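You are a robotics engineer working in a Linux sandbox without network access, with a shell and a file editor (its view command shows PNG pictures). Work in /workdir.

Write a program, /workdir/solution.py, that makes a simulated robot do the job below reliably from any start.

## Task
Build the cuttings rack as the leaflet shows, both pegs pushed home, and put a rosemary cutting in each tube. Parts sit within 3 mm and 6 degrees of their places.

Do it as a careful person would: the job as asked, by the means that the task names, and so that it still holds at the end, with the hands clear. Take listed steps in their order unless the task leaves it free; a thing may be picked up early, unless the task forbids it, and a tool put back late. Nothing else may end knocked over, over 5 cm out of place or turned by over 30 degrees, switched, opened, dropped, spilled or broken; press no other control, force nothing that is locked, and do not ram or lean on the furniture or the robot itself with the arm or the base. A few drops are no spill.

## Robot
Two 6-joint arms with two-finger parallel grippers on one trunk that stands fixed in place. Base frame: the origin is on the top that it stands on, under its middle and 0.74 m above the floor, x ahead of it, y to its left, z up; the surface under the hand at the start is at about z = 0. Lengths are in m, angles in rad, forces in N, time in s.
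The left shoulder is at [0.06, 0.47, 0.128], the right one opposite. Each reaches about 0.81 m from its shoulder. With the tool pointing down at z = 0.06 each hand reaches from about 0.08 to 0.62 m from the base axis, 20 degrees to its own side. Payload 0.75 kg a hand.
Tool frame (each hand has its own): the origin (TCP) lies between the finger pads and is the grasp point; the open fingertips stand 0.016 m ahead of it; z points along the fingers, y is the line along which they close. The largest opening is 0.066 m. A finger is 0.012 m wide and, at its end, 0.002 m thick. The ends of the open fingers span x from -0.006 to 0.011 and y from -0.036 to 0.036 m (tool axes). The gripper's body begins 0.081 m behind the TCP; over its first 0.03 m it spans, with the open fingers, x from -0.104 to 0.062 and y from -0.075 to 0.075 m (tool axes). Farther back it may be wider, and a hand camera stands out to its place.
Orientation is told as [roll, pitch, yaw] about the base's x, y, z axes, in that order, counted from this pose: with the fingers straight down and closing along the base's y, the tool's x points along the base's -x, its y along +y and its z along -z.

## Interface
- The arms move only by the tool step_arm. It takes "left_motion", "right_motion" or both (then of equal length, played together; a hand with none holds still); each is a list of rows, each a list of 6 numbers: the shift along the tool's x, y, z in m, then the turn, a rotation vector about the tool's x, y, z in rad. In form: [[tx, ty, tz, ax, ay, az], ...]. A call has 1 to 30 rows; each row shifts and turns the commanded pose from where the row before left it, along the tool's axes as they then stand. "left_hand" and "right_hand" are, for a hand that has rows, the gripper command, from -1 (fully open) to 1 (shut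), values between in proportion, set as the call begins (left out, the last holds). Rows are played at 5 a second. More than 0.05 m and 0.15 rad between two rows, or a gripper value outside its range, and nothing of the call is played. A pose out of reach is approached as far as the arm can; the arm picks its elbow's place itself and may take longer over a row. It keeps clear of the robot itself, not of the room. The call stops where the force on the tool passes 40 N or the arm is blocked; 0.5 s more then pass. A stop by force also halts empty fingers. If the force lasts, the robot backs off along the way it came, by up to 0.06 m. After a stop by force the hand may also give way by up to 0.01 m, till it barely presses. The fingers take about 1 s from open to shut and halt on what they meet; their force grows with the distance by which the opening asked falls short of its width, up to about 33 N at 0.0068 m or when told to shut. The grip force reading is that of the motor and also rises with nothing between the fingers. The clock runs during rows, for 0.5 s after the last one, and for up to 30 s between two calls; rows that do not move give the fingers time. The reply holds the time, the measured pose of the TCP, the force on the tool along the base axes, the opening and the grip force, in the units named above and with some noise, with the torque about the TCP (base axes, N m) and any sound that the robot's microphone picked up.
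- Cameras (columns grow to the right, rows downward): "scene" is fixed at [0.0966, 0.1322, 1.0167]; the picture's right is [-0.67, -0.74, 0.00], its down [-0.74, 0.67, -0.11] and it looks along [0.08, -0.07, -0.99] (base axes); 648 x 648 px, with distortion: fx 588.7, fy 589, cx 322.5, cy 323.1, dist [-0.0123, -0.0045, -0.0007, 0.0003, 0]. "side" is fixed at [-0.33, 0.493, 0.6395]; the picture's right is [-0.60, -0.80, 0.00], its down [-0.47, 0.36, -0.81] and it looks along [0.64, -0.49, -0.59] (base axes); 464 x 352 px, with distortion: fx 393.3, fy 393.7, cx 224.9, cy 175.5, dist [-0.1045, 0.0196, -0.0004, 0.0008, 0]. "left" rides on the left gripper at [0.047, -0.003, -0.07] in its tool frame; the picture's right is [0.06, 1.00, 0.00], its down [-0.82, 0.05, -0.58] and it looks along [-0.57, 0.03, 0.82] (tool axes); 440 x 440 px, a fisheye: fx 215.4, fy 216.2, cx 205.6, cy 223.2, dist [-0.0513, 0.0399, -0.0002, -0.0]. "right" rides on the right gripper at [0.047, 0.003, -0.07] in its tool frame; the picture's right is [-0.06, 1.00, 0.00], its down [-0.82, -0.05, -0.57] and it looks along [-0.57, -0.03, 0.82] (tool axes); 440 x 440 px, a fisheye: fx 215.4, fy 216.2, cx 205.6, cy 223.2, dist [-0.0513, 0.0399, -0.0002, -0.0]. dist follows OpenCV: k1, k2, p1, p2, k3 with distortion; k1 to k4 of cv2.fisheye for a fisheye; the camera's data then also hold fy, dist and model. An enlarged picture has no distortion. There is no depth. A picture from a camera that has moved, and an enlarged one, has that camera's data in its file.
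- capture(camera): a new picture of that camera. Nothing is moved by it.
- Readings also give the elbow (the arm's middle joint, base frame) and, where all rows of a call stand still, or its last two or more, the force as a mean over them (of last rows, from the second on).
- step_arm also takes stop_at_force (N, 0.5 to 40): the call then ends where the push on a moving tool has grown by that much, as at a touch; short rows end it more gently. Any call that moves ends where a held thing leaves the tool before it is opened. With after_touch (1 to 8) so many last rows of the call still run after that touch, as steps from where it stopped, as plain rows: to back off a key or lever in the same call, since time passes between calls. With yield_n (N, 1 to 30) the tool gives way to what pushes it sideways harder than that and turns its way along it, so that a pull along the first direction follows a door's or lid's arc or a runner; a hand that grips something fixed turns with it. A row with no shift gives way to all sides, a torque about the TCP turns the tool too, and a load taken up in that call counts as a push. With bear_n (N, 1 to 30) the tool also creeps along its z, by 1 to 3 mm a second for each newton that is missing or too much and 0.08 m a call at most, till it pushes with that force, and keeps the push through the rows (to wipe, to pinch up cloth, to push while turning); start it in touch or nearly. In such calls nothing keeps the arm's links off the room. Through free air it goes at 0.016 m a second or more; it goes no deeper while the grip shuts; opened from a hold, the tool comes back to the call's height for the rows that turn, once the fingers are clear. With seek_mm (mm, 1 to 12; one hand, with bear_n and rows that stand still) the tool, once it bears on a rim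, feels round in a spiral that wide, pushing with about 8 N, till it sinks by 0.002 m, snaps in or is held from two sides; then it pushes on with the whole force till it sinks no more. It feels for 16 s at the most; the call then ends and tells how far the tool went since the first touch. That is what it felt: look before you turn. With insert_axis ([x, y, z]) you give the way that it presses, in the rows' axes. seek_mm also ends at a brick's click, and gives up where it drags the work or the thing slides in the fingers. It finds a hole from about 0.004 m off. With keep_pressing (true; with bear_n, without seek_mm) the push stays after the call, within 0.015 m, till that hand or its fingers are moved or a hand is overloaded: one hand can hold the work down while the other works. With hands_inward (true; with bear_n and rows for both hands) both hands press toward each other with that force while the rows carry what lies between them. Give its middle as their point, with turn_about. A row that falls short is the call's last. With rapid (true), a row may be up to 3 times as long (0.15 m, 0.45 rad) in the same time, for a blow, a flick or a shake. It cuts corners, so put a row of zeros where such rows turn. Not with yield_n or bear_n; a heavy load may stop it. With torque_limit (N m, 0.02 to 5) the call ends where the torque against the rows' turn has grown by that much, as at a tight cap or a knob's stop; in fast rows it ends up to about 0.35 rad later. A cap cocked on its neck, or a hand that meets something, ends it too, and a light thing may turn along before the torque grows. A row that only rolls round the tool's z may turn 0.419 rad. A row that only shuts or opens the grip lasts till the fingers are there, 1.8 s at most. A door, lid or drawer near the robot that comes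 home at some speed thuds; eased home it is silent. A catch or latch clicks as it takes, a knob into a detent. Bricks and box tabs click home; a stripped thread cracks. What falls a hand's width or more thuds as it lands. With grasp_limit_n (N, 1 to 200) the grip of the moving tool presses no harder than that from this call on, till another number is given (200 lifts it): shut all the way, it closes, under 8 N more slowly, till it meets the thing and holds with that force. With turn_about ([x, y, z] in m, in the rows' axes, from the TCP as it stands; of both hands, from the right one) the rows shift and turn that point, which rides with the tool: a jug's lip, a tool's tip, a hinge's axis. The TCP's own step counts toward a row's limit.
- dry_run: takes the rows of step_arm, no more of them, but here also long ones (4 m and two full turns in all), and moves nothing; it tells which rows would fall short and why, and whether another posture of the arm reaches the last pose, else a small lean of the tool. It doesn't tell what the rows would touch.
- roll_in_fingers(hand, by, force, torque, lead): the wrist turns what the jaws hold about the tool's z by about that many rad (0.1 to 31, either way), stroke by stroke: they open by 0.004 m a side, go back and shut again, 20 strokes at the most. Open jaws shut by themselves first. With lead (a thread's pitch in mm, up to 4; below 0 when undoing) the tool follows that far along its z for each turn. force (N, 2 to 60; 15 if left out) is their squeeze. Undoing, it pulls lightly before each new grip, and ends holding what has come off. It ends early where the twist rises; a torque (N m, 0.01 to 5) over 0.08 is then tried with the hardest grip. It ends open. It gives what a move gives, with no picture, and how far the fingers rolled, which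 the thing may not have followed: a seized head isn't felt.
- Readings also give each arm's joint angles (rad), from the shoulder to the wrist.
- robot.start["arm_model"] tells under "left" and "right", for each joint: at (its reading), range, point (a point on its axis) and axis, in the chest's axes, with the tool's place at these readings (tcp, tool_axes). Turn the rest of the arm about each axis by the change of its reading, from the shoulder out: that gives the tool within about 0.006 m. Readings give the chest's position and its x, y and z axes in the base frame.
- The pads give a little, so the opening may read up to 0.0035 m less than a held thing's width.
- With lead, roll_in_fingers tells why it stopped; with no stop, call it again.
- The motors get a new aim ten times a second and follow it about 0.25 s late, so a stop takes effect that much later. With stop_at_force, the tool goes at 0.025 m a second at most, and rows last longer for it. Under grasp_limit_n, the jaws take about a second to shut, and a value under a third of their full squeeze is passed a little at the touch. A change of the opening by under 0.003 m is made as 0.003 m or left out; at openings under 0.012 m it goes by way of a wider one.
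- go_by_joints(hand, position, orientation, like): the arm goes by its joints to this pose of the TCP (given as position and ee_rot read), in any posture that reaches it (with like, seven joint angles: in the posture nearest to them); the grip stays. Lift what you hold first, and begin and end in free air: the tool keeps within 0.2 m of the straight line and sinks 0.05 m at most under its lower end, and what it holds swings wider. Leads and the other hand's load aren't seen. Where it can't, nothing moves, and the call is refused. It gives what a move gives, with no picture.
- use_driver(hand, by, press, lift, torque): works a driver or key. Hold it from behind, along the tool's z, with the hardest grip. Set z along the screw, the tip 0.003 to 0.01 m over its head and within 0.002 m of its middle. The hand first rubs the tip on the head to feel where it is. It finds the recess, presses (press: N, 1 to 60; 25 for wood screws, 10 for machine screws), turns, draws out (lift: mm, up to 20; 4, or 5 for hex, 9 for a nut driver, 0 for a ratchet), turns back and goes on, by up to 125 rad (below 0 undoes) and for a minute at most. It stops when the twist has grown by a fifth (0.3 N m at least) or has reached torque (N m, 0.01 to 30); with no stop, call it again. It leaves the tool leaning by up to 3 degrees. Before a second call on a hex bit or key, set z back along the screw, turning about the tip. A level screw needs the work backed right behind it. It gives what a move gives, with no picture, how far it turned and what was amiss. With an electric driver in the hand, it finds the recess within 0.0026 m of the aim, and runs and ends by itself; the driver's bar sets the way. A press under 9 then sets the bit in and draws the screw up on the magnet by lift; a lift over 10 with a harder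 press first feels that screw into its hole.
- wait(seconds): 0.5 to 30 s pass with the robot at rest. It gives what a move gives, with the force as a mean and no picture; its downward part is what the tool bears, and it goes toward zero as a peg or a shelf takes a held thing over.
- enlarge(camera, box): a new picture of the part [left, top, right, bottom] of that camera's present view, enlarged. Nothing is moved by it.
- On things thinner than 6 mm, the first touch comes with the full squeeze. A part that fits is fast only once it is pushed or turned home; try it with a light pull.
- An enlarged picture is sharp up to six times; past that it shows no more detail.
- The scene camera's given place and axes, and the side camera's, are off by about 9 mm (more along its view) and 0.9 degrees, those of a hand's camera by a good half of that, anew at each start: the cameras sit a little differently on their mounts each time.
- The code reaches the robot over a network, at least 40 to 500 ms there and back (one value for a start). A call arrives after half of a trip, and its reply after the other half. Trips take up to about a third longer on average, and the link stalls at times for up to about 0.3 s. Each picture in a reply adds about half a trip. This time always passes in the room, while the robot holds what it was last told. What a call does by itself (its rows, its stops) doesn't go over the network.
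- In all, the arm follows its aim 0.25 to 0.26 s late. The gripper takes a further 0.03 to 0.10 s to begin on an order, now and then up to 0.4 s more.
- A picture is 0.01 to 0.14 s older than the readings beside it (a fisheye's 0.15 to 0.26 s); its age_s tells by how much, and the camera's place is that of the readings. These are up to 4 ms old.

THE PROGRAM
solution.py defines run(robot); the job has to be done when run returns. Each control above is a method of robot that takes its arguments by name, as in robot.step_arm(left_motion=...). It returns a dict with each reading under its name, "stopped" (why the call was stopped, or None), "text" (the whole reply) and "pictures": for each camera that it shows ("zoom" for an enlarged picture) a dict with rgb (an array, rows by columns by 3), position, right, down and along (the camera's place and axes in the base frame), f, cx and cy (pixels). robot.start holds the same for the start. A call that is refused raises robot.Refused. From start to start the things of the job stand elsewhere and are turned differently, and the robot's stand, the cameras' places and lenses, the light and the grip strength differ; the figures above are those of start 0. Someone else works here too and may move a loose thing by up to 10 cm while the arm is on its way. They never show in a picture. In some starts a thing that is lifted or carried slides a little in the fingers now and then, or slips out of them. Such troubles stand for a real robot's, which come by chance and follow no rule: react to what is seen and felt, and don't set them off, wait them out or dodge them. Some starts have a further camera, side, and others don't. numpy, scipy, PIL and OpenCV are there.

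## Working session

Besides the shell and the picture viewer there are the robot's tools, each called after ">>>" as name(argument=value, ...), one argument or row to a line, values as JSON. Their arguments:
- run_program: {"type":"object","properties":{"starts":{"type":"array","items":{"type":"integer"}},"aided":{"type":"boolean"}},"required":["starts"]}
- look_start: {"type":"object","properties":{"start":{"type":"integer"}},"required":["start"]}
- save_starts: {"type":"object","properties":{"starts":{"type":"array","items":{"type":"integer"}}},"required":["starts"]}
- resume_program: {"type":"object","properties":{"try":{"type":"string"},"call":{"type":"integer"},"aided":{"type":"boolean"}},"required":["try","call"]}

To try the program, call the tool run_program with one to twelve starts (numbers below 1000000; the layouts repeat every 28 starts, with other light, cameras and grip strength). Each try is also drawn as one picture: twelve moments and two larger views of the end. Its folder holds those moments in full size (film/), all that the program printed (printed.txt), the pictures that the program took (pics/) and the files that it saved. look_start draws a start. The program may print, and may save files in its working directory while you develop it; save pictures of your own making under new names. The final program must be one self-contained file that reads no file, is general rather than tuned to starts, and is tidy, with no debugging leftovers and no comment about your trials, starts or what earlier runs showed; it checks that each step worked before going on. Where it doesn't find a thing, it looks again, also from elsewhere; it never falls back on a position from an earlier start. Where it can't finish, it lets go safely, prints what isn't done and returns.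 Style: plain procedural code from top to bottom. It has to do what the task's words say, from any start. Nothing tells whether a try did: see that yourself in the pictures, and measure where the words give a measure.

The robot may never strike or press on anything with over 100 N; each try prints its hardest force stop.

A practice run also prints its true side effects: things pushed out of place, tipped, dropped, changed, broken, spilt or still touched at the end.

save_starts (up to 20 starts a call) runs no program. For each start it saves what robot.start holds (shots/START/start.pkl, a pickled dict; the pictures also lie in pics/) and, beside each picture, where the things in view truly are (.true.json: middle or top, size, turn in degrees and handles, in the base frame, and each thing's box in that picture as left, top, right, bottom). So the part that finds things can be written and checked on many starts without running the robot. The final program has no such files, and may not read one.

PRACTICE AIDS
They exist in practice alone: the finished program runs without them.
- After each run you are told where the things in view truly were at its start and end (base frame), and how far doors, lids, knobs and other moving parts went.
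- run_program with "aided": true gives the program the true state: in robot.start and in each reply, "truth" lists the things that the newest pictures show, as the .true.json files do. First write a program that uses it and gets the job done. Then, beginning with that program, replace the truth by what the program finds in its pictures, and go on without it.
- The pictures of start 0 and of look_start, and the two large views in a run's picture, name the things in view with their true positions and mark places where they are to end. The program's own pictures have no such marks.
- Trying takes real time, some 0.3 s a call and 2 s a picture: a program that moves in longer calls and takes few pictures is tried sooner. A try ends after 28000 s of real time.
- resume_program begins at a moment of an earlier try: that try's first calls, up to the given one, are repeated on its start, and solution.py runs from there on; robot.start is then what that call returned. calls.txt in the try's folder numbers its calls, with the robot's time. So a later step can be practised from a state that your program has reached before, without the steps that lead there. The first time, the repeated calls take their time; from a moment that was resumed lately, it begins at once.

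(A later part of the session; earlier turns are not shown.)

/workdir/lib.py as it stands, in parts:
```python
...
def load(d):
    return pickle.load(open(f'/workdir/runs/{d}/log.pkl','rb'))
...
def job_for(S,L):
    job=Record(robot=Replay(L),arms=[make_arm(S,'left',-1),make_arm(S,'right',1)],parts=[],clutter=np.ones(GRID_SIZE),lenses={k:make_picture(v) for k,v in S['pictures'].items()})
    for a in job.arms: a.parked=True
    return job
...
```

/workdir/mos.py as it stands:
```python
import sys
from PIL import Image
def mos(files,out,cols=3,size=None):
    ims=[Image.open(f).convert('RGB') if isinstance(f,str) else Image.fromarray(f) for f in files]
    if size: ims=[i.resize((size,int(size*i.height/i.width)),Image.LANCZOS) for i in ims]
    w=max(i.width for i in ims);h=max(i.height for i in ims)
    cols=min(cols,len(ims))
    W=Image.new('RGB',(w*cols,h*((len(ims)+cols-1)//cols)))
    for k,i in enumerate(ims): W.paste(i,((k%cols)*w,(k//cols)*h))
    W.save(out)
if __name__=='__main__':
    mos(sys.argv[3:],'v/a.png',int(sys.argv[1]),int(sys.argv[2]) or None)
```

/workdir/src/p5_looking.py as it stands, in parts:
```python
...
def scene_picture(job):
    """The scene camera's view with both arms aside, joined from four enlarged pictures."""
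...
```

```bash
cd /workdir; cat src/p2_shapes.py src/p3_pictures.py
```

```text
# ---------------------------------------------------------------- shapes

def loft(sections, at=(0, 0, 0), turn=np.eye(3)):
    """Rings of corners from sections in mm, each (z, radius) or (z, half x, half y)."""
    a = np.linspace(0, 2 * np.pi, 32, endpoint=False)
    circle, square = np.column_stack([np.cos(a), np.sin(a)]), np.array([[1, 1], [-1, 1], [-1, -1], [1, -1]])
    rings = [np.insert((circle if len(size) == 1 else square) * np.array(size, float), 2, z, 1) for z, *size in sections]
    return [(ring @ turn.T + at) * MM for ring in rings]


def hulls(lofts):
    """The convex pieces of lofts, each as the equations of its faces."""
    return [np.unique(ConvexHull(np.vstack([a, b])).equations.round(7), axis=0)
            for rings in lofts for a, b in zip(rings, rings[1:]) if norm(a.mean(0) - b.mean(0)) > 1e-6]


def outside(pieces, points):
    """About how far the points lie outside the nearest convex piece; below zero inside."""
    return np.min([(points @ faces[:, :3].T + faces[:, 3]).max(-1) for faces in pieces], 0)


def along_lines(lines, step):
    """Points spread along the lines, and the lines' directions there."""
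    points, ways = [np.zeros((0, 3))], [np.zeros((0, 3))]
    for a, b in lines:
        count = max(1, round(norm(b - a) / (step * max(1, norm(b - a) / 0.06) ** 0.5)))
        points.append(a + (np.arange(count)[:, None] + 0.5) / count * (b - a))
        ways.append(np.tile(unit(b - a), (count, 1)))
    return np.vstack(points), np.vstack(ways)


def lump(*lofts):
    """A shape that is only in the way, of sight or of the arm."""
    corners = np.vstack([ring for rings in lofts for ring in rings])
    return Record(solids=hulls(lofts), holes=[], corners=corners, low=corners.min(0), high=corners.max(0))


def make_shape(solids, holes=(), soft=(), step=0.003):
    """A shape with points on its sharp edges; soft lofts take room but show no edges."""
    shape, lines, flanks = lump(*solids, *soft), [], []
    for k, rings in enumerate([*solids, *holes]):
        edges = [(ring[i - 1], ring[i]) for ring in rings for i in range(len(ring))]
        for a, b in zip(rings, rings[1:]):
            if len(a) == 4:
                edges += zip(a, b)
            elif k < len(solids) and b[0, 2] - a[0, 2] > 0.003:
                flanks.append((a[0, 0], a[0, 2], b[0, 0], b[0, 2]))
        lines += [(a, b) for a, b in edges if len(rings[0]) > 4 or norm(b - a) > 0.0045]
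    points, ways = along_lines(lines, step)
    across, a = unit(np.cross(ways, [0.31, 0.57, 0.76])), np.linspace(0, 2 * np.pi, 36, endpoint=False)[:, None, None]
    around = points + 0.0004 * (across * np.cos(a) + np.cross(ways, across) * np.sin(a))
    shape.holes, shape.flanks = hulls(holes), flanks
    filled = ((outside(hulls(solids), around) < 0) & (outside(shape.holes, around) > 0 if holes else True)).sum(0)
    sharp = (filled > 2) & (filled < 34) & (np.abs(filled - 18) >= 3)
    shape.points, shape.ways = points[sharp], ways[sharp]
    return shape


def plate(half_x, half_y, top, floor, pits):
    """A block with pits (x, y, size) sunk into it from above."""
    return make_shape([loft([(0, half_x, half_y), (top, half_x, half_y)])],
                      [loft([(z, *size) for z in (floor, top, top + 1)], (x, y, 0)) for x, y, *size in pits])


SLOTS, SOCKETS, STOCK = (-125, 125), (-78, -26, 26, 78), (-90, -30, 30, 90)
RACK_PITS = [(x, 0, 8.4, 15.4) for x in SLOTS] + [(x, 0, 13.4) for x in SOCKETS]
PEG_HOLE = 97.1
SHAPES = {
    "base": plate(150, 45, 24, 8, RACK_PITS),
    "rail": plate(150, 25, 16, 0, RACK_PITS),
    "tube holder": plate(56, 120, 40, 4, [(-30, y, 13.5) for y in STOCK]),
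    "cutting holder": plate(56, 120, 50, 4, [(30, y, 11.5) for y in STOCK]),
    "upright": make_shape(
        [loft([(0, 6.1, 13.1), (3, 8, 15), (16, 8, 15), (16, 8, 23), (76, 8, 23), (76, 8, 15), (110, 8, 15),
               (113, 6.1, 13.1)])],
        [loft([(z, 4.35, 4.35) for z in (-16, -15, 15, 16)], (0, 0, PEG_HOLE), rx(np.pi / 2))], step=0.002),
    "peg": make_shape([loft([(-52, 2.5, 2.5), (-49.5, 3.9, 3.9), (0, 3.9, 3.9), (0, 10, 10), (26.5, 10, 10),
                             (28, 8.5, 8.5)])], step=0.0015),
    "tube": make_shape([loft([(0, 10), (2.5, 12.5), (125, 12.5)])], [loft([(3, 11), (125, 11), (126, 11)])]),
    "cutting": make_shape([loft([(-10, 8.5), (-6, 9.9), (0, 9.9), (0, 14.5), (13.2, 14.5), (14, 13.7)]),
                           loft([(-44, 1.4), (-10, 1.4)])], soft=[loft([(14, 8), (35, 11), (53, 5)])], step=0.002),
}
MAST = lump(loft([(0, 58), (35, 58), (35, 28), (700, 28)]))
ARM_STAND = lump(loft([(0, 100), (25, 100), (25, 70), (160, 70)]))

# One finger as rings of corners (its inner face at y = 0), and the balls (x, y, z, radius) that enclose the gripper.
FINGER = [np.array([[x1, y, z], [x0, y, z], [x0, 0, z], [x1, 0, z]]) * MM
          for z, x0, x1, y in ((16, -2.5, 9.5, 2), (-16, -12.5, 14, 17), (-52, -27, 27, 23), (-81, -27, 27, 23))]
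FINGER_SHAPE = lump(FINGER)
FINGER_POINTS = np.array([a + t * (b - a) for near, far, count in zip(FINGER, FINGER[1:], (7, 4, 2))
                          for a, b in zip([*near, near[:2].mean(0), near[2:].mean(0)],
                                          [*far, far[:2].mean(0), far[2:].mean(0)])
                          for t in np.arange(count) / count])
GRIPPER_BALLS = MM * np.array(
    [(x, y, -98, 19) for x in (-14, 14) for y in (-59, -30, 0, 30, 59)] + [(0, 0, z, 45) for z in (-130, -165, -200)]
    + [(-82, 0, -106, 31), (-48, 0, -108, 26), (50, 0, -74, 17), (38, 0, -92, 17)])
MIRROR = pose(np.diag([1.0, -1.0, 1.0]))


def finger_poses(tool, opening):
    return [tool @ side @ pose(p=(0, opening / 2, 0)) for side in (np.eye(4), MIRROR)]


def fingertip_shape(opening):
    """The outline of both fingertips as the hand's camera sees it."""
    line = MM * np.array([(-9, 2.2, -8), (-1.1, -0.1, 14), (8.75, -0.1, 14), (8.75, 1.55, 14), (12.3, 13.2, -8)])
    lines = [pair for T in finger_poses(np.eye(4), opening) for pair in zip(apply(T, line), apply(T, line[1:]))]
    points, ways = along_lines(lines, 0.001)
    return Record(points=points, ways=ways, flanks=[], solids=[], holes=[], low=points.min(0), high=points.max(0))


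def crossing(faces, points, way):
    """Where rays enter and leave a convex piece."""
    rate = way @ faces[:, :3].T
    at = -(points @ faces[:, :3].T + faces[:, 3]) / np.where(np.abs(rate) < 1e-9, 1e-9, rate)
    return np.where(rate <= -1e-9, at, -9).max(1), np.where(rate > -1e-9, at, 9).min(1)


def hidden(shape, points, eye, skin):
    """Which points lie behind more than skin of the shape; all in the shape's frame."""
    way, middle, out = unit(eye - points), (shape.low + shape.high) / 2, np.zeros(len(points), bool)
    near = norm(np.cross(middle - points, way)) < norm(shape.high - middle)
    if near.any():
        points, way = points[near], way[near]
        gaps = [crossing(faces, points, way) for faces in shape.holes]
        for faces in shape.solids:
            enter, leave = crossing(faces, points, way)
            enter, leave = np.maximum(enter, 0), np.minimum(leave, norm(eye - points))
            hollow = sum(np.maximum(0, np.minimum(leave, b) - np.maximum(enter, a)) for a, b in gaps)
            out[near] |= leave - enter - hollow > skin
    return out


def outline(shape, eye):
    """Points and directions on the sharp edges and on the flanks of round parts, as seen from the eye."""
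    lines = []
    for r0, z0, r1, z1 in shape.flanks:
        cosine = (r0 + (r1 - r0) * (eye[2] - z0) / (z1 - z0)) / (np.hypot(*eye[:2]) + 1e-9)
        for side in (1, -1) if abs(cosine) < 1 else ():
            out = rz(np.arctan2(eye[1], eye[0]) + side * np.arccos(cosine))[:, 0]
            lines.append((out * r0 + UP * z0, out * r1 + UP * z1))
    points, ways = along_lines(lines, 0.0015)
    return np.vstack([shape.points, points]), np.vstack([shape.ways, ways])


# ---------------------------------------------------------------- pictures and edge fitting

def make_picture(data):
    """A picture with its lens and its camera's given pose; blinds are the (shape, pose) that ride in front of it."""
    u, _, v = np.linalg.svd(np.column_stack([data["right"], data["down"], data["along"]]))
    return Record(rgb=data["rgb"], focus=np.array([data["f"], data.get("fy", data["f"])]),
                  centre=np.array([data["cx"], data["cy"]]), model=data.get("model"), dist=data.get("dist"),
                  camera=pose(u @ v, data["position"]), blinds=[], cache={})


def to_pixel(pic, X):
    """Pixels of points that are given in the camera's frame."""
    k = pic.dist
    if pic.model == "fisheye":
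        r = norm(X[..., :2])[..., None] + 1e-12
        t = np.arctan2(r, X[..., 2:])
        flat = X[..., :2] / r * t * np.polyval([k[3], k[2], k[1], k[0], 1], t * t)
    else:
        flat = X[..., :2] / np.maximum(X[..., 2:], 1e-6)
        if pic.model:
            flat = flat * np.polyval([k[4], k[1], k[0], 1], np.minimum(norm(flat)[..., None] ** 2, 2))
    return flat * pic.focus + pic.centre


def project(pic, points):
    return to_pixel(pic, apply(inv(pic.camera), points))


def on_plane(pic, pixel, z):
    """The point at height z that shows at a pixel."""
    flat = (np.asarray(pixel, float) - pic.centre) / pic.focus
    t = norm(flat) + 1e-9
    ray = pic.camera[:3, :3] @ (np.append(flat / t * np.sin(t), np.cos(t)) if pic.model == "fisheye" else [*flat, 1])
    return pic.camera[:3, 3] + ray * (z - pic.camera[2, 3]) / min(ray[2], -0.01)


def in_picture(pic, pixels, margin=4):
    inside = ((pixels > margin) & (pixels < np.array(pic.rgb.shape[1::-1]) - 1 - margin)).all(-1)
    return inside & (norm(pixels - pic.centre) < 1.04 * pic.focus[0]) if pic.model == "fisheye" else inside


def sample(image, pixels):
    grid = np.asarray(pixels, np.float32)
    return cv2.remap(image, grid[..., 0], grid[..., 1], cv2.INTER_LINEAR, borderMode=cv2.BORDER_REPLICATE)


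def cut_out(pic, point, radius, pixel_size=0.0):
    """The part of a picture around a point, scaled down where its pixels are finer than pixel_size there."""
    per_metre = pic.focus[0] / norm(point - pic.camera[:3, 3])
    middle, half, size = project(pic, point), 1.3 * radius * per_metre, np.array(pic.rgb.shape[1::-1])
    low, high = np.clip(middle - half, 0, size - 16).astype(int), np.clip(middle + half, 16, size).astype(int)
    rgb = pic.rgb[low[1]:max(high[1], low[1] + 16), low[0]:max(high[0], low[0] + 16)]
    scale = 1 / max(1.0, pixel_size * per_metre)
    rgb = cv2.resize(rgb, None, fx=scale, fy=scale, interpolation=cv2.INTER_AREA)
    return Record(**{**vars(pic), "rgb": rgb, "focus": pic.focus * scale,
                     "centre": (pic.centre - low + 0.5) * scale - 0.5, "cache": {}})


def tone(pic):
    """The picture with even contrast in light and shade, and its colours stressed."""
    if "tone" not in pic.cache:
        value = np.sqrt(pic.rgb.astype(np.float32) + 6)
        value *= 10 / np.percentile(value, 75)
        grey = value.mean(2, keepdims=True)
        pic.cache["tone"] = cv2.GaussianBlur(grey, (0, 0), 0.6)[..., None] + 2.5 * cv2.GaussianBlur(value - grey, (0, 0), 1)
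    return pic.cache["tone"]


def edge_maps(pic, blur):
    """For eight directions, how much of an edge across that direction lies within about blur pixels."""
    if "edges" not in pic.cache:
        gx, gy = (cv2.Sobel(tone(pic), cv2.CV_32F, *order, scale=0.125) for order in ((1, 0), (0, 1)))
        xx, xy, yy = ((a * b).mean(2) for a, b in ((gx, gx), (gx, gy), (gy, gy)))
        pic.cache["edges"] = []
        for c, s in [(float(np.cos(a)), float(np.sin(a))) for a in np.arange(8) * np.pi / 8]:
            across = np.maximum(xx * c * c + 2 * xy * c * s + yy * s * s, 0)
            edge = np.maximum(np.sqrt(across) - 1.7 * np.sqrt(np.maximum(xx + yy - across, 0)), 0) ** 2
            pic.cache["edges"].append(edge / (edge + 0.04))
    if pic.cache.get("blur") != blur:
        disc = cv2.getStructuringElement(cv2.MORPH_ELLIPSE, (2 * (blur // 2) + 1,) * 2)
        maps = [cv2.GaussianBlur(cv2.dilate(edges, disc), (0, 0), 0.6 * blur) for edges in pic.cache["edges"]]
        pic.cache.update(blur=blur, maps=np.array(maps))
    return pic.cache["maps"]


def visible_edges(pic, camera, shape, T, others):
    """The edge points of the shape at T that the camera sees: the points, their pixels and the edges' normals."""
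    points, ways = outline(shape, apply(inv(T), camera[:3, 3]))
    seen = inv(camera) @ T
    X = apply(seen, points)
    pixels = to_pixel(pic, X)
    along = to_pixel(pic, apply(seen, points + 1e-4 * ways)) - pixels
    keep = np.flatnonzero((X[:, 2] > 0.01) & in_picture(pic, pixels) & (norm(along) > 2.5e-5 * pic.focus[0] / norm(X)))
    blinds = [(blind, camera @ at) for blind, at in pic.blinds]
    for other, at in [(shape, T), *blinds, *others]:
        skin = 0.0004 if at is T else 0.002
        keep = keep[~hidden(other, apply(inv(at) @ T, points[keep]), apply(inv(at), camera[:3, 3]), skin)]
    return points[keep], pixels[keep], unit(along[keep])[:, ::-1] * [1, -1]


def direction_index(normals):
    return np.round(np.arctan2(normals[:, 1], normals[:, 0]) * 8 / np.pi).astype(int) % 8


def linearise(views, place, x):
    """The visible edges of each view (picture, shape, things in the way), and how their pixels move with x.

    place(x) gives the camera's and the shape's pose for each view; x counts in units of its expected spread.
    """
    moved, found = [place(x + 0.01 * change) for change in np.eye(len(x))], []
    for k, ((pic, shape, others), (camera, T)) in enumerate(zip(views, place(x))):
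        points, pixels, normals = visible_edges(pic, camera, shape, T, others)
        if len(points):
            slope = [(to_pixel(pic, apply(inv(m[k][0]) @ m[k][1], points)) - pixels) / 0.01 for m in moved]
            found.append(Record(pic=pic, pixels=pixels, normals=normals, slope=np.stack(slope, -1)))
    return found


def search(views, place, x, count=1200):
    """Coarse fit: a shrinking cloud of guesses is scored against ever sharper edge maps."""
    rng, found = np.random.default_rng(0), linearise(views, place, x)
    total = sum(len(edges.pixels) for edges in found)
    if total < 15:
        return x
    for edges in found:
        keep = np.linspace(0, len(edges.pixels) - 1, int(np.ceil(len(edges.pixels) * min(1, 300 / total)))).astype(int)
        edges.pixels, edges.slope, edges.index = edges.pixels[keep], edges.slope[keep], direction_index(edges.normals[keep])
    slope = np.vstack([edges.slope for edges in found])
    gains, axes = np.linalg.eigh(np.einsum("nij,nik->jk", slope, slope) / len(slope))
    cloud = best = np.vstack([np.zeros(len(x)), rng.normal(size=(3 * count, len(x)))])
    for blur in [b for b in (8, 5, 5, 3, 3, 2, 2, 1, 1) if b <= max(1, np.sqrt(gains.sum()) / 2.5)]:
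        score = -0.002 * ((cloud + x) ** 2).sum(1)
        for edges in found:
            maps = edge_maps(edges.pic, blur)
            at = edges.pixels + 0.5 + (cloud @ edges.slope.reshape(-1, len(x)).T).reshape(len(cloud), -1, 2)
            at = np.clip(at, 0, np.array(maps.shape[:0:-1]) - 1).astype(int)
            score += maps[edges.index, at[..., 1], at[..., 0]].sum(1) / len(slope)
        best = cloud[np.argsort(-score)[:count // 30]]
        jitter = rng.normal(size=(count, len(x))) * np.minimum(0.7 * blur / np.sqrt(np.abs(gains) + 1e-9), 0.5) @ axes.T
        cloud = np.vstack([best, best[rng.integers(len(best), size=count)] + jitter * rng.uniform(0.3, 1.2, (count, 1))])
    return x + best[0]


def edge_offsets(edges, window):
    """Along each normal: how far off the likeliest edge within the window lies, and its strength."""
    steps, normals = np.arange(-np.ceil(2 * window) - 1.5, np.ceil(2 * window) + 2, 0.5), edges.normals[:, None]
    line = edges.pixels[:, None] + steps[:, None] * normals
    profile = sum(sample(tone(edges.pic), line + aside * normals[..., ::-1] * [1, -1]) for aside in (-1.5, 0, 1.5)) / 3
    contrast, steps = np.sqrt(((profile[:, 2:] - profile[:, :-2]) ** 2).mean(2)), steps[2:-2]
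    a, b, c = contrast[:, :-2], contrast[:, 1:-1], contrast[:, 2:]
    rank = ((b >= a) & (b > c)) * b / (b + 0.4) * np.exp(-0.5 * (steps / window) ** 2)
    at = np.arange(len(rank)), rank.argmax(1)
    a, b, c = a[at], b[at], c[at]
    return steps[at[1]] + 0.25 * (a - c) / np.minimum(a - 2 * b + c, -1e-6), np.where(rank[at] > 0, b, 0)


def polish(views, place, x, windows=(3, 2, 1.5, 1.0)):
    """Fine fit by robust least squares. Gives x, its covariance and the share of the edges that truly show."""
    result = Record(x=x, covariance=np.eye(len(x)), support=0.0, count=0)
    for window in windows:
        found = linearise(views, place, x)
        if not found:
            break
        A = np.vstack([np.einsum("ni,nij->nj", edges.normals, edges.slope) for edges in found])
        offset, strength = np.hstack([edge_offsets(edges, window) for edges in found])
        step = np.zeros(len(x))
        for _ in range(4):
            weight = strength ** 2 / (strength ** 2 + 0.03) / (1 + ((offset - A @ step) / (0.6 * window)) ** 2) ** 2 / 2.25
            covariance = np.linalg.inv((A.T * weight) @ A + np.eye(len(x)))
            step = covariance @ (A.T @ (weight * offset) - x)
        x = x + step
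        support = np.mean(strength ** 2 / (strength ** 2 + 0.02) * np.exp(-((offset - A @ step) / 0.9) ** 2))
        result = Record(x=x, covariance=covariance, support=support, count=len(offset))
    return result
```

```bash
cd /workdir; cat src/p4_motion.py src/p5_looking.py src/p6_finding.py
```

```text
# ---------------------------------------------------------------- keeping clear

WIDEST = 0.066
GRID_LOW, GRID_STEP, GRID_SIZE = np.array([-0.15, -0.75, 0.005]), 0.01, (95, 150, 29)


def standing(job, but=()):
    """The parts whose place on the table or in the rack is known."""
    return [part for part in job.parts if part.state in ("loose", "set") and not any(part is other for other in but)]


def solids(job, but=()):
    return [(part.shape, part.pose) for part in standing(job, but)]


def arm_balls(arm, q, opening, load=None):
    """Balls (x, y, z, radius) that cover the arm; load is a held part's shape and its pose in the tool."""
    tool, (shoulder, _, elbow, wrist, *_) = tool_pose(arm, q), chain(arm, q)[2]
    points = [apply(T, FINGER_POINTS) for T in finger_poses(tool, opening)]
    if load:
        points.append(apply(tool @ load[1], np.vstack([load[0].points[::12], load[0].corners[::7]])))
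    links = np.vstack([np.linspace(shoulder, elbow, 8)[5:], np.linspace(elbow, wrist, 8)[1:-1]])
    return np.vstack([np.insert(np.vstack(points), 3, 0, 1), np.insert(links, 3, 0.035, 1),
                      np.column_stack([apply(tool, GRIPPER_BALLS[:, :3]), GRIPPER_BALLS[:, 3]])])


def gaps(job, balls, but=()):
    """For each ball, its distance from the table, from the known things and from unknown clutter."""
    centres, radii, known = balls[:, :3], balls[:, 3], np.full(len(balls), 0.03)
    fixed = [(MAST, np.eye(4))] + [(ARM_STAND, pose(p=arm.shoulder * [1, 1, 0])) for arm in job.arms]
    for shape, T in solids(job, but) + fixed:
        local = apply(inv(T), centres)
        near = np.maximum(shape.low - local, local - shape.high).max(1) < radii + 0.03
        if near.any():
            known[near] = np.minimum(known[near], outside(shape.solids, local[near]) - radii[near])
    clutter = map_coordinates(job.clutter, ((centres - GRID_LOW) / GRID_STEP).T, order=1, cval=1.0) - radii
    return centres[:, 2] - radii, known, clutter


def path_length(arm, a, b):
    """How many rows a move takes at full pace."""
    A, B = chain(arm, a)[0], chain(arm, b)[0]
    return max(norm(B[:3, 3] - A[:3, 3]) / 0.036, norm(rotvec(A[:3, :3].T @ B[:3, :3])) / 0.12, np.abs(b - a).max() / 0.12)


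def route(job, arm, goal):
    """Joint waypoints to the goal that keep the arm and its load clear, raised where that is needed."""
    rng, best = np.random.default_rng(0), (np.inf, None)
    load = arm.held and (arm.held.shape, arm.in_tool)
    for trial in range(60):
        lifts = [rng.uniform([0, -0.6, -0.35, 0, -0.1, 0], [0, 0, 0.45, 0, 0.3, 0]) * min(1, trial / 15) for _ in "ab"]
        points = [arm.q] + [np.clip(q + lift, JOINT_LOW + 0.1, JOINT_HIGH) for q, lift in zip((arm.q, goal), lifts) if trial]
        legs = [(a, b, path_length(arm, a, b)) for a, b in zip(points, points[1:] + [goal])]
        cost = sum(length for _, _, length in legs)
        if cost < best[0]:
            path = [q for a, b, length in legs for q in np.linspace(a, b, int(2 * length) + 2)[1:]]
            table, known, clutter = gaps(job, np.vstack([arm_balls(arm, q, arm.opening, load) for q in path]))
            known, clutter = (gap.reshape(len(path), -1).min(1) for gap in (np.minimum(table, known), clutter))
            cost += 3e5 * (np.maximum(0, 0.022 - known) ** 2).sum() + 3e4 * (np.maximum(0, 0.02 - clutter) ** 2).sum()
            best = min(best, (cost, points[1:] + [goal]), key=lambda option: option[0])
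            if cost < 1.3 * path_length(arm, arm.q, goal) + 4:
                break
    return best[1]


# ---------------------------------------------------------------- moving

def read_pose(reply, arm):
    turn = Rotation.from_euler("xyz", reply[arm.name + "_ee_rot"]).as_matrix()
    return pose(turn @ DOWN, reply[arm.name + "_position"])


def note(job, reply):
    """Takes over the readings of a reply. The tool's pose is read more finely than the joints are."""
    for arm in job.arms:
        coarse, fine = np.delete(reply[arm.name + "_joint angles"], 2), plain_joints(arm, read_pose(reply, arm))
        arm.q = fine if np.abs(fine - coarse).max() < 0.1 else coarse
        arm.opening = reply[arm.name + "_opening"]
    return reply


def make_arm(start, name, side):
    arm = Record(name=name, side=side, shoulder=np.array([0.06, -0.47 * side, 0.128]), errors=np.zeros(18),
                 way=np.zeros(6), bias=np.zeros(6), held=None, in_tool=None, parked=False, anchored=False)
    arm.q = arm.aim = arm.command = plain_joints(arm, read_pose(start, arm))
    arm.opening = start[name + "_opening"]
    arm.mount = inv(read_pose(start, arm)) @ make_picture(start["pictures"][name]).camera
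    return arm


def timed(arm, waypoints, pace):
    """One set of joint angles for each row along the waypoints, easing in and out."""
    fine = np.vstack([waypoints[:1]] + [np.linspace(a, b, 5)[1:] for a, b in zip(waypoints, waypoints[1:])])
    marks = np.cumsum([0] + [path_length(arm, a, b) + 1e-9 for a, b in zip(fine, fine[1:])])
    count = int(marks[-1] / pace) + 3
    speed = np.minimum(np.minimum(np.arange(count) + 0.7, np.arange(count)[::-1] + 0.4) / 2, 1)
    at = np.cumsum([0, *speed]) / speed.sum() * marks[-1]
    return np.column_stack([np.interp(at, marks, column) for column in fine.T])


def rows_to(arm, command):
    """The rows that take the arm's command to new joint angles."""
    count = int(path_length(arm, arm.command, command) / 1.2) + 1
    poses = [chain(arm, q)[0] for q in np.linspace(arm.command, command, count + 1)]
    arm.command = command
    return [[*step[:3, 3].tolist(), *rotvec(step[:3, :3]).tolist()] for step in map(np.matmul, map(inv, poses), poses[1:])]


def play(job, arm, rows, **options):
    for first in range(0, len(rows), 30):
        reply = note(job, job.robot.step_arm(**{arm.name + "_motion": rows[first:first + 30]}, **options))
        if reply["stopped"]:
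            arm.aim, arm.command, arm.way, arm.anchored = arm.q, arm.q, np.zeros(6), False
            raise Setback(f"the {arm.name} arm was stopped: {reply['stopped']}")


def anchor(job, arm):
    """Sets the command by an absolute pose, as rows only tell changes."""
    command = arm.q + lead(arm, arm.q, 0)
    T = chain(arm, command)[0]
    try:
        note(job, job.robot.go_by_joints(hand=arm.name, position=T[:3, 3].tolist(),
                                         orientation=Rotation.from_matrix(T[:3, :3] @ DOWN).as_euler("xyz").tolist()))
        arm.command, arm.way, arm.bias, arm.anchored = command, np.zeros(6), np.zeros(6), True
    except job.robot.Refused:
        pass


def drive(job, arm, waypoints, pace=1.0, touching=False, **options):
    """Moves along joint waypoints. In free air, what the joints fall short by is made up for in the next move."""
    path, rows = timed(arm, [arm.aim if touching else arm.q, *waypoints], pace), []
    moving = np.abs(path - path[0]).max(0) > 0.002
    for q, ahead in zip(path, [*path[1:], path[-1]]):
        arm.way = moving * np.clip(arm.way + (ahead - q) / 0.001, -1, 1)
        rows += rows_to(arm, q + lead(arm, q, arm.way) + arm.bias)
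    arm.aim, arm.parked = path[-1], False
    play(job, arm, rows + [[0.0] * 6], **options)
    if not touching:
        arm.bias = np.clip(arm.bias + 0.6 * np.abs(arm.way) * (arm.aim - arm.q), -0.04, 0.04)


def straight(arm, A, B):
    """Joint waypoints along the straight line from tool pose A to B."""
    count = int(norm(B[:3, 3] - A[:3, 3]) / 0.015 + norm(rotvec(A[:3, :3].T @ B[:3, :3])) / 0.15) + 1
    waypoints = [joints_for(arm, between(A, B, (k + 1) / count)) for k in range(count)]
    if any(q is None or np.abs(q - last).max() > 1 for q, last in zip(waypoints, [arm.q, *waypoints])):
        raise Setback(f"the {arm.name} arm cannot follow a straight line there")
    return waypoints


def slide(job, arm, T, pace=0.4, touching=False, **options):
    """Moves the tool in a straight line."""
    drive(job, arm, straight(arm, tool_pose(arm, arm.aim if touching else arm.q), T), pace, touching, **options)


def settle(job, arm, T, point=(0, 0, 0), within=0.0008):
    """Brings the tool to T and corrects it until the point, given in the tool's frame, is where it should be."""
    for _ in range(6):
        slide(job, arm, T)
        now = tool_pose(arm)
        miss, turn = norm(apply(now, point) - apply(T, point)), norm(rotvec(now[:3, :3].T @ T[:3, :3]))
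        if miss < within and turn < 8 * within:
            return
    if miss > 0.005:
        raise Setback(f"something holds the {arm.name} arm up")


def set_fingers(job, arm, opening, **options):
    play(job, arm, [[0.0] * 6], **{arm.name + "_hand": float(1 - 2 * min(opening, WIDEST) / WIDEST)}, **options)


def park(job, arm):
    """Takes the arm out to its own side, clear of the work and of the scene camera's view."""
    if not arm.parked:
        aside = pose(rz(-0.6 * arm.side) @ DOWN, (0.25, -0.6 * arm.side, 0.32))
        drive(job, arm, route(job, arm, plain_joints(arm, aside)))
        if not arm.anchored:
            anchor(job, arm)
        arm.parked = True


def travel(job, arm, q):
    """Takes the arm to a posture through free air, once the other arm is out of the way."""
    for other in job.arms:
        if other is not arm:
            park(job, other)
    if not arm.anchored:
        anchor(job, arm)
    drive(job, arm, route(job, arm, q))


# ---------------------------------------------------------------- taking pictures

def hand_picture(job, arm, around=None, radius=0.0):
    """A picture from the hand, whole or enlarged around a point, with the camera's calibrated pose."""
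    if around is None:
        pic = make_picture(job.robot.capture(camera=arm.name)["pictures"][arm.name])
    else:
        lens = Record(**{**vars(job.lenses[arm.name]), "camera": tool_pose(arm) @ arm.mount})
        half = float(np.clip(radius * lens.focus[0] / norm(around - lens.camera[:3, 3]), 40, 140))
        middle = np.clip(project(lens, around), half, np.array(lens.rgb.shape[1::-1]) - half)
        box = [int(v) for v in (*(middle - half), *(middle + half))]
        pic = make_picture(job.robot.enlarge(camera=arm.name, box=box)["pictures"]["zoom"])
    pic.camera = tool_pose(arm) @ arm.mount
    pic.blinds = [(FINGER_SHAPE, T) for T in finger_poses(inv(arm.mount), arm.opening - 0.001)]
    return pic


def scene_picture(job):
    """The scene camera's view with both arms aside, joined from four enlarged pictures."""
    for arm in job.arms:
        park(job, arm)
    lens = job.lenses["scene"]
    height, width = lens.rgb.shape[:2]
    whole = Record(rgb=np.zeros((2 * height, 2 * width, 3), np.float32), focus=2 * lens.focus, centre=2 * lens.centre,
                   model=None, dist=None, camera=lens.camera, blinds=[], cache={})
    weights = np.zeros_like(whole.rgb[..., :1]) + 1e-6
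    for left, top in ((0, 0), (0.47, 0), (0, 0.47), (0.47, 0.47)):
        box = [int(v) for v in (left * width, top * height, (left + 0.53) * width, (top + 0.53) * height)]
        tile = make_picture(job.robot.enlarge(camera="scene", box=box)["pictures"]["zoom"])
        scale = whole.focus / tile.focus
        warp = np.column_stack([np.diag(scale), whole.centre - scale * tile.centre])
        fade = np.outer(*(np.minimum(np.arange(n), np.arange(n)[::-1]) for n in tile.rgb.shape[:2])).astype(np.float32)
        fade = cv2.warpAffine(fade, warp, (2 * width, 2 * height))[..., None]
        whole.rgb += fade * cv2.warpAffine(tile.rgb, warp, (2 * width, 2 * height), flags=cv2.INTER_CUBIC,
                                           borderMode=cv2.BORDER_REPLICATE)
        weights += fade
    whole.rgb = (whole.rgb / weights).round().astype(np.uint8)
    return whole


# ---------------------------------------------------------------- calibrating

def camera_slope(arm, q):
    """How the tool's pose, in its own frame, changes with each of the arm's errors."""
    back = inv(tool_pose(arm, q))
    changes = [back @ tool_pose(arm, q, arm.errors + change) for change in 1e-4 * np.eye(18)]
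    return np.array([[*T[:3, 3], *rotvec(T[:3, :3])] for T in changes]).T / 1e-4


POSE_NOISE = np.diag([0.0004] * 3 + [0.0012] * 3) ** 2


def calibration_postures(job, arm, count, rng):
    """Postures that look at the base from above and that together tell the most about the arm's errors."""
    options = []
    for _ in range(3000):
        turn = rz(arm.side * rng.uniform(-0.3, 1.9)) @ ry(-rng.uniform(-0.1, 1.1)) @ DOWN @ rz(rng.uniform(-np.pi, np.pi))
        target = job.base.pose[:3, 3] + [rng.uniform(0, 0.08), -arm.side * rng.uniform(0, 0.2), 0]
        T = pose(turn, target - turn @ [-0.1, 0, 1] * rng.uniform(0.2, 0.34))
        q = joints_for(arm, T)
        if q is not None and strain(q) < 0.8 and T[2, 3] > 0.2 and len(options) < 80:
            _, known, clutter = gaps(job, arm_balls(arm, q, WIDEST))
            if known.min() > 0.029 and T[0, 3] < 0.4:
                options.append((q, camera_slope(arm, q)))
    spread, chosen = np.diag(ARM_ERRORS ** 2), []
    for _ in range(min(count, len(options))):
        gains = [np.linalg.slogdet(J @ spread @ J.T + POSE_NOISE)[1] for _, J in options]
        q, J = options.pop(int(np.argmax(gains)))
        spread = spread - spread @ J.T @ np.linalg.solve(J @ spread @ J.T + POSE_NOISE, J @ spread)
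        chosen.append(q)
    ordered = [arm.q]
    while chosen:
        ordered.append(chosen.pop(int(np.argmin([path_length(arm, ordered[-1], q) for q in chosen]))))
    return ordered[1:]


# ---------------------------------------------------------------- finding things

def middle_of(shape, T):
    return apply(T, (shape.low + shape.high) / 2)


def size_of(shape):
    return norm(shape.high - shape.low) / 2


def views_of(pics, things, others, margin=0.02):
    """A view for each picture and each thing (shape, pose), with whatever may hide that thing."""
    return [(cut_out(pic, middle_of(shape, T), size_of(shape) + margin), shape,
             [*others, *(other for other in things if other[1] is not T)]) for pic in pics for shape, T in things]


def fit_things(pics, things, others, spread, frame=None):
    """Fits things as one rigid body. spread is the doubt in shift and turn, along the axes of the frame."""
    frame = pose(p=middle_of(*things[0])) if frame is None else frame
    views = views_of(pics, things, others, 0.015 + 3 * max(spread[:3]))

    def change(x):
        return frame @ small(x * spread) @ inv(frame)

    def place(x):
        moved = change(x)
        return [(pic.camera, moved @ T) for pic in pics for _, T in things]

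    fit = polish(views, place, search(views, place, np.zeros(6)))
    fit.change = change(fit.x)
    return fit


def doubt(across, height, tilt, turn):
    return np.array([across, across, height, tilt, tilt, turn])


def sweep(pic, shape, rest, spots, reach, count):
    """The best matches of a shape that lies in the pose rest, turned any way, within reach of the spots."""
    size, matches = size_of(shape), []
    turns = np.arange(0, 2 * np.pi, 0.075 if size > 0.1 else 0.17)
    for spot in spots:
        near = cut_out(pic, spot, reach + size, 0.003 if size > 0.1 else 0.0012)
        half = int(reach * near.focus[0] / norm(spot - near.camera[:3, 3])) + 1
        maps = np.pad(edge_maps(near, 2), ((0, 0), (half, half), (half, half)))
        windows = np.lib.stride_tricks.sliding_window_view(maps, (2 * half + 1,) * 2, (1, 2))
        for turn in turns:
            T = pose(rz(turn), spot) @ rest
            points, pixels, normals = visible_edges(near, near.camera, shape, T, [])
            if len(points) > 0.15 * len(shape.points):
                every = slice(None, None, len(points) // 90 + 1)
                score = windows[direction_index(normals[every]), *(pixels[every, ::-1].T + 0.5).astype(int)].mean(0)
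                row, column = np.unravel_index(score.argmax(), score.shape)
                middle = apply(T, points).mean(0)
                moved = on_plane(near, project(near, middle) + [column - half, row - half], middle[2])
                matches.append((score.max(), shifted(T, moved - middle)))
    best = []
    for score, T in sorted(matches, key=lambda match: -match[0]):
        ends = apply(T, [shape.low, shape.high])
        if len(best) < count and all(norm(apply(other, [shape.low, shape.high]) - ends).max() > 0.3 * size for _, other in best):
            best.append((score, T))
    return best


def grid(low, high, step, z=0.0):
    """Spots that cover a rectangle."""
    xs, ys = (np.linspace(a, b, 2 * int(np.ceil((b - a) / step)) + 1)[1::2] for a, b in zip(low, high))
    return [np.array([x, y, z]) for x in xs for y in ys]
```

```bash
cd /workdir; cat lib.py c1.py dev/rec.py dev/e5.py; ls shots | head -40; ls shots/0 shots/0/pics; ls v | head -80
```

```text
import sys,glob,pickle,time; sys.path.insert(0,'/workdir')
for f in sorted(glob.glob('/workdir/src/p*.py')): exec(compile(open(f).read(),f,'exec'))
from mos import mos
np.set_printoptions(precision=3,suppress=True,linewidth=200)
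def load(d):
    return pickle.load(open(f'/workdir/runs/{d}/log.pkl','rb'))
class Replay:
    def __init__(s,L): s.it=iter([e for e in L if e[0] in('enlarge','capture')])
    def enlarge(s,**k): return next(s.it)[2]
    capture=enlarge
def job_for(S,L):
    job=Record(robot=Replay(L),arms=[make_arm(S,'left',-1),make_arm(S,'right',1)],parts=[],clutter=np.ones(GRID_SIZE),lenses={k:make_picture(v) for k,v in S['pictures'].items()})
    for a in job.arms: a.parked=True
    return job
def draw(pic,things,others=(),scale=1,im=None):
    if im is None: im=cv2.resize(np.ascontiguousarray(pic.rgb),None,fx=scale,fy=scale,interpolation=cv2.INTER_CUBIC)
    for shape,T in things:
        P,U,N=visible_edges(pic,pic.camera,shape,T,[*others,*[t for t in things if t[1] is not T]])
        if not len(P): continue
        off,st=edge_offsets(Record(pic=pic,pixels=U,normals=N),1.0)
        for u,o,s in zip(U,off,st):
            cv2.circle(im,tuple(int(round(((c+0.5)*scale-0.5)*16)) for c in u),10,(0,255,0) if abs(o)<1 and s>0.12 else (255,0,255),-1,cv2.LINE_AA,4)
    return im
def yaw(T): return np.degrees(np.arctan2(T[1,0],T[0,0]))
from lib import *
ims=[]
for d in sys.argv[1:]:
    S,L=load(d); job=job_for(S,L); pic=scene_picture(job); things=[]
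    for kind in ('base','rail','tube holder','cutting holder'):
        t=time.time(); B=sweep(pic,SHAPES[kind],np.eye(4),grid((0.03,-0.45),(0.51,0.55),0.17),0.085,4); t1=time.time()-t; R=[]
        for sc,T in B:
            f=fit_things([pic],[(SHAPES[kind],T)],[],doubt(0.004,0.01,0.002,0.03)); R.append((f.support,sc,f.change@T))
        print(kind,'%.1f %.1f'%(t1,time.time()-t),[(round(float(a),2),round(float(b),2),T[:3,3].round(3).tolist(),round(yaw(T))) for a,b,T in R])
        things.append((SHAPES[kind],max(R,key=lambda r:r[0])[2]))
    ims.append(draw(pic,things))
mos(ims,'v/a.png',2,900)


# ---- development recorder (not part of the final program)
import pickle, time, traceback
class Recorder:
    def __init__(s, robot): s.r=robot; s.start=robot.start; s.Refused=robot.Refused; s.log=[]; s.truth=robot.start.get('truth')
    def __getattr__(s, name):
        def call(**kw):
            r=getattr(s.r,name)(**kw); s.log.append((name,kw,dict(r))); s.time=r.get('time',getattr(s,'__dict__').get('time')); s.last=r
            if r.get('truth') and r.get('pictures'): s.truth=r['truth']
            return r
        return call
    def mark(s, *what): s.log.append(('mark',what,None))
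    def dump(s): pickle.dump((dict(s.start),s.log),open('log.pkl','wb'))
def run(robot):
    robot=Recorder(robot); t0=time.time(); S=robot.start
    job=Record(robot=robot,arms=[make_arm(S,'left',-1),make_arm(S,'right',1)],parts=[],clutter=np.ones(GRID_SIZE),lenses={k:make_picture(v) for k,v in S['pictures'].items()})
    try:
        job.clutter[:]=(GRID_LOW[2]+GRID_STEP*np.arange(GRID_SIZE[2]))-0.15
        pic=scene_picture(job); robot.capture(camera='scene')
        b=[t for t in robot.truth if 'base' in t['name']][0]
        job.base=Record(kind='base',shape=SHAPES['base'],pose=pose(rz(np.radians(b['yaw'])),[*b['centre'][:2],0]),state='set'); job.parts.append(job.base)
        for arm in job.arms:
            err=[]
            for k,q in enumerate(calibration_postures(job,arm,8,np.random.default_rng(0))):
                travel(job,arm,q); e0=norm((tool_pose(arm)-tool_pose(arm,q))[:3,3]); n=len(robot.log)
                if k in(2,5):
                    settle(job,arm,tool_pose(arm,q)); err.append((round(e0*1000,1),len(robot.log)-n,round(norm((tool_pose(arm)-tool_pose(arm,q))[:3,3])*1000,1)))
                hand_picture(job,arm)
                if k==0: hand_picture(job,arm,tool_pose(arm)[:3,3],0.045)
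            print(arm.name,[tuple(map(float,e)) for e in err])
        park(job,arm)
    except Exception: traceback.print_exc()
    robot.dump(); print('t',robot.time,round(time.time()-t0))
0
1
10
11
12
13
14
15
16
17
18
19
2
20
21
22
23
24
25
26
27
3
4
5
6
7
8
9
shots/0:
pics
start.pkl

shots/0/pics:
000_left.json
000_left.png
000_left.true.json
000_right.json
000_right.png
000_right.true.json
000_scene.json
000_scene.png
000_scene.true.json
000_side.json
000_side.png
000_side.true.json
a.png
b.png
c.png
scenes0.png
scenes1.png
scenes2.png
scenes3.png
```

View /workdir/start0/pics/000_scene.png

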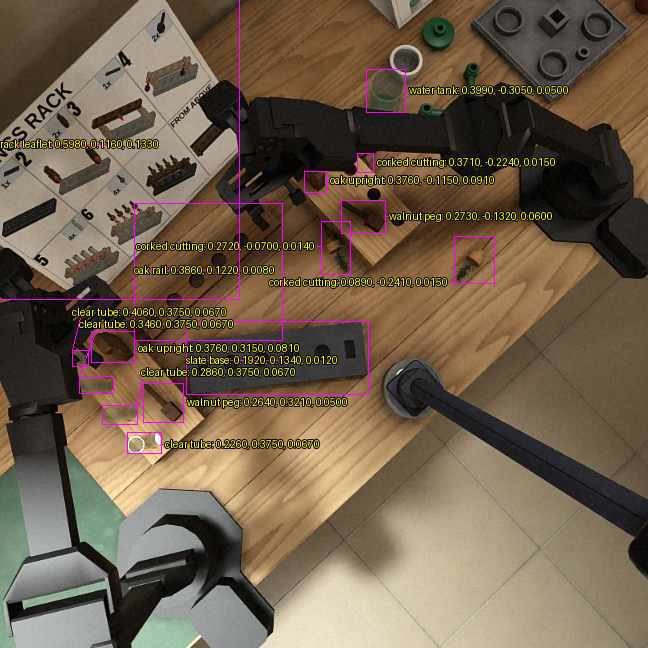

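```bash
cd /workdir; cat mos.py; python - <<'E'
from lib import *
S,L=load('010_start0')
for n,k,r in L:
    if n in('capture','enlarge'): print(n,k,[(p,v['rgb'].shape) for p,v in r['pictures'].items()],len(r.get('truth',[])))
T=[r for n,k,r in L if n=='capture'][0]['truth']
for t in T: print({k:v for k,v in t.items() if k not in('box',)})
job=job_for(S,L); pic=scene_picture(job); cv2.imwrite('v/a.png',pic.rgb[100:1000,100:1150,::-1])
E
```

```text
import sys
from PIL import Image
def mos(files,out,cols=3,size=None):
    ims=[Image.open(f).convert('RGB') if isinstance(f,str) else Image.fromarray(f) for f in files]
    if size: ims=[i.resize((size,int(size*i.height/i.width)),Image.LANCZOS) for i in ims]
    w=max(i.width for i in ims);h=max(i.height for i in ims)
    cols=min(cols,len(ims))
    W=Image.new('RGB',(w*cols,h*((len(ims)+cols-1)//cols)))
    for k,i in enumerate(ims): W.paste(i,((k%cols)*w,(k//cols)*h))
    W.save(out)
if __name__=='__main__':
    mos(sys.argv[3:],'v/a.png',int(sys.argv[1]),int(sys.argv[2]) or None)
enlarge {'camera': 'scene', 'box': [0, 0, 343, 343]} [('zoom', (648, 648, 3))] 16
enlarge {'camera': 'scene', 'box': [304, 0, 648, 343]} [('zoom', (648, 648, 3))] 16
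enlarge {'camera': 'scene', 'box': [0, 304, 343, 648]} [('zoom', (648, 648, 3))] 16
enlarge {'camera': 'scene', 'box': [304, 304, 648, 648]} [('zoom', (648, 648, 3))] 16
capture {'camera': 'scene'} [('scene', (648, 648, 3))] 16
capture {'camera': 'left'} [('left', (440, 440, 3))] 16
enlarge {'camera': 'left', 'box': [90, 107, 316, 333]} [('zoom', (440, 440, 3))] 16
capture {'camera': 'left'} [('left', (440, 440, 3))] 16
capture {'camera': 'left'} [('left', (440, 440, 3))] 16
capture {'camera': 'left'} [('left', (440, 440, 3))] 16
capture {'camera': 'left'} [('left', (440, 440, 3))] 16
capture {'camera': 'left'} [('left', (440, 440, 3))] 16
capture {'camera': 'left'} [('left', (440, 440, 3))] 16
capture {'camera': 'left'} [('left', (440, 440, 3))] 16
capture {'camera': 'right'} [('right', (440, 440, 3))] 16
enlarge {'camera': 'right', 'box': [90, 104, 319, 333]} [('zoom', (440, 440, 3))] 16
capture {'camera': 'right'} [('right', (440, 440, 3))] 16
capture {'camera': 'right'} [('right', (440, 440, 3))] 16
capture {'camera': 'right'} [('right', (440, 440, 3))] 14
capture {'camera': 'right'} [('right', (440, 440, 3))] 14
capture {'camera': 'right'} [('right', (440, 440, 3))] 16
capture {'camera': 'right'} [('right', (440, 440, 3))] 16
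capture {'camera': 'right'} [('right', (440, 440, 3))] 16
{'name': 'slate base', 'centre': [0.192, 0.134, 0.012], 'size': [0.3, 0.09, 0.024], 'yaw': 54.0, 'tilt': 0, 'foot_top_z': [0.0, 0.024]}
{'name': 'oak rail', 'centre': [0.386, 0.122, 0.008], 'size': [0.3, 0.05, 0.016], 'yaw': -89.0, 'tilt': 0, 'foot_top_z': [0.0, 0.016]}
{'name': 'oak upright', 'centre': [0.376, 0.315, 0.081], 'size': [0.016, 0.046, 0.113], 'yaw': -90.0, 'tilt': 0, 'foot_top_z': [0.024, 0.137]}
{'name': 'walnut peg', 'centre': [0.264, 0.321, 0.05], 'size': [0.02, 0.08, 0.02], 'yaw': -86.0, 'tilt': 0, 'foot_top_z': [0.04, 0.06]}
{'name': 'clear tube', 'centre': [0.226, 0.375, 0.067], 'size': [0.025, 0.025, 0.125], 'yaw': -90.0, 'tilt': 0, 'foot_top_z': [0.004, 0.129]}
{'name': 'clear tube', 'centre': [0.286, 0.375, 0.067], 'size': [0.025, 0.025, 0.125], 'yaw': -90.0, 'tilt': 0, 'foot_top_z': [0.004, 0.129]}
{'name': 'clear tube', 'centre': [0.346, 0.375, 0.067], 'size': [0.025, 0.025, 0.125], 'yaw': -90.0, 'tilt': 0, 'foot_top_z': [0.004, 0.129]}
{'name': 'clear tube', 'centre': [0.406, 0.375, 0.067], 'size': [0.025, 0.025, 0.125], 'yaw': -90.0, 'tilt': 0, 'foot_top_z': [0.004, 0.129]}
{'name': 'oak upright', 'centre': [0.376, -0.115, 0.091], 'size': [0.016, 0.046, 0.113], 'yaw': -90.0, 'tilt': 0, 'foot_top_z': [0.034, 0.147]}
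{'name': 'walnut peg', 'centre': [0.273, -0.132, 0.06], 'size': [0.02, 0.08, 0.02], 'yaw': -75.0, 'tilt': 0, 'foot_top_z': [0.05, 0.07]}
{'name': 'corked cutting', 'centre': [0.272, -0.07, 0.014], 'size': [0.029, 0.029, 0.097], 'yaw': -105.0, 'tilt': 90, 'foot_top_z': [-0.003, 0.031]}
{'name': 'corked cutting', 'centre': [0.466, -0.162, 0.015], 'size': [0.029, 0.029, 0.097], 'yaw': -158.0, 'tilt': 90, 'foot_top_z': [0.0, 0.029]}
{'name': 'corked cutting', 'centre': [0.371, -0.224, 0.015], 'size': [0.029, 0.029, 0.097], 'yaw': 76.0, 'tilt': 90, 'foot_top_z': [0.0, 0.029]}
{'name': 'corked cutting', 'centre': [0.089, -0.241, 0.015], 'size': [0.029, 0.029, 0.097], 'yaw': -172.0, 'tilt': 90, 'foot_top_z': [0.0, 0.029]}
{'name': 'waterer base', 'centre': [0.309, -0.65, 0.022], 'size': [0.21, 0.21, 0.044], 'yaw': -90.0, 'tilt': 0, 'foot_top_z': [0.0, 0.044]}
{'name': 'pipe cross', 'centre': [0.284, -0.415, 0.021], 'size': [0.14, 0.138, 0.042], 'yaw': -90.0, 'tilt': 0, 'foot_top_z': [0.0, 0.042]}
```

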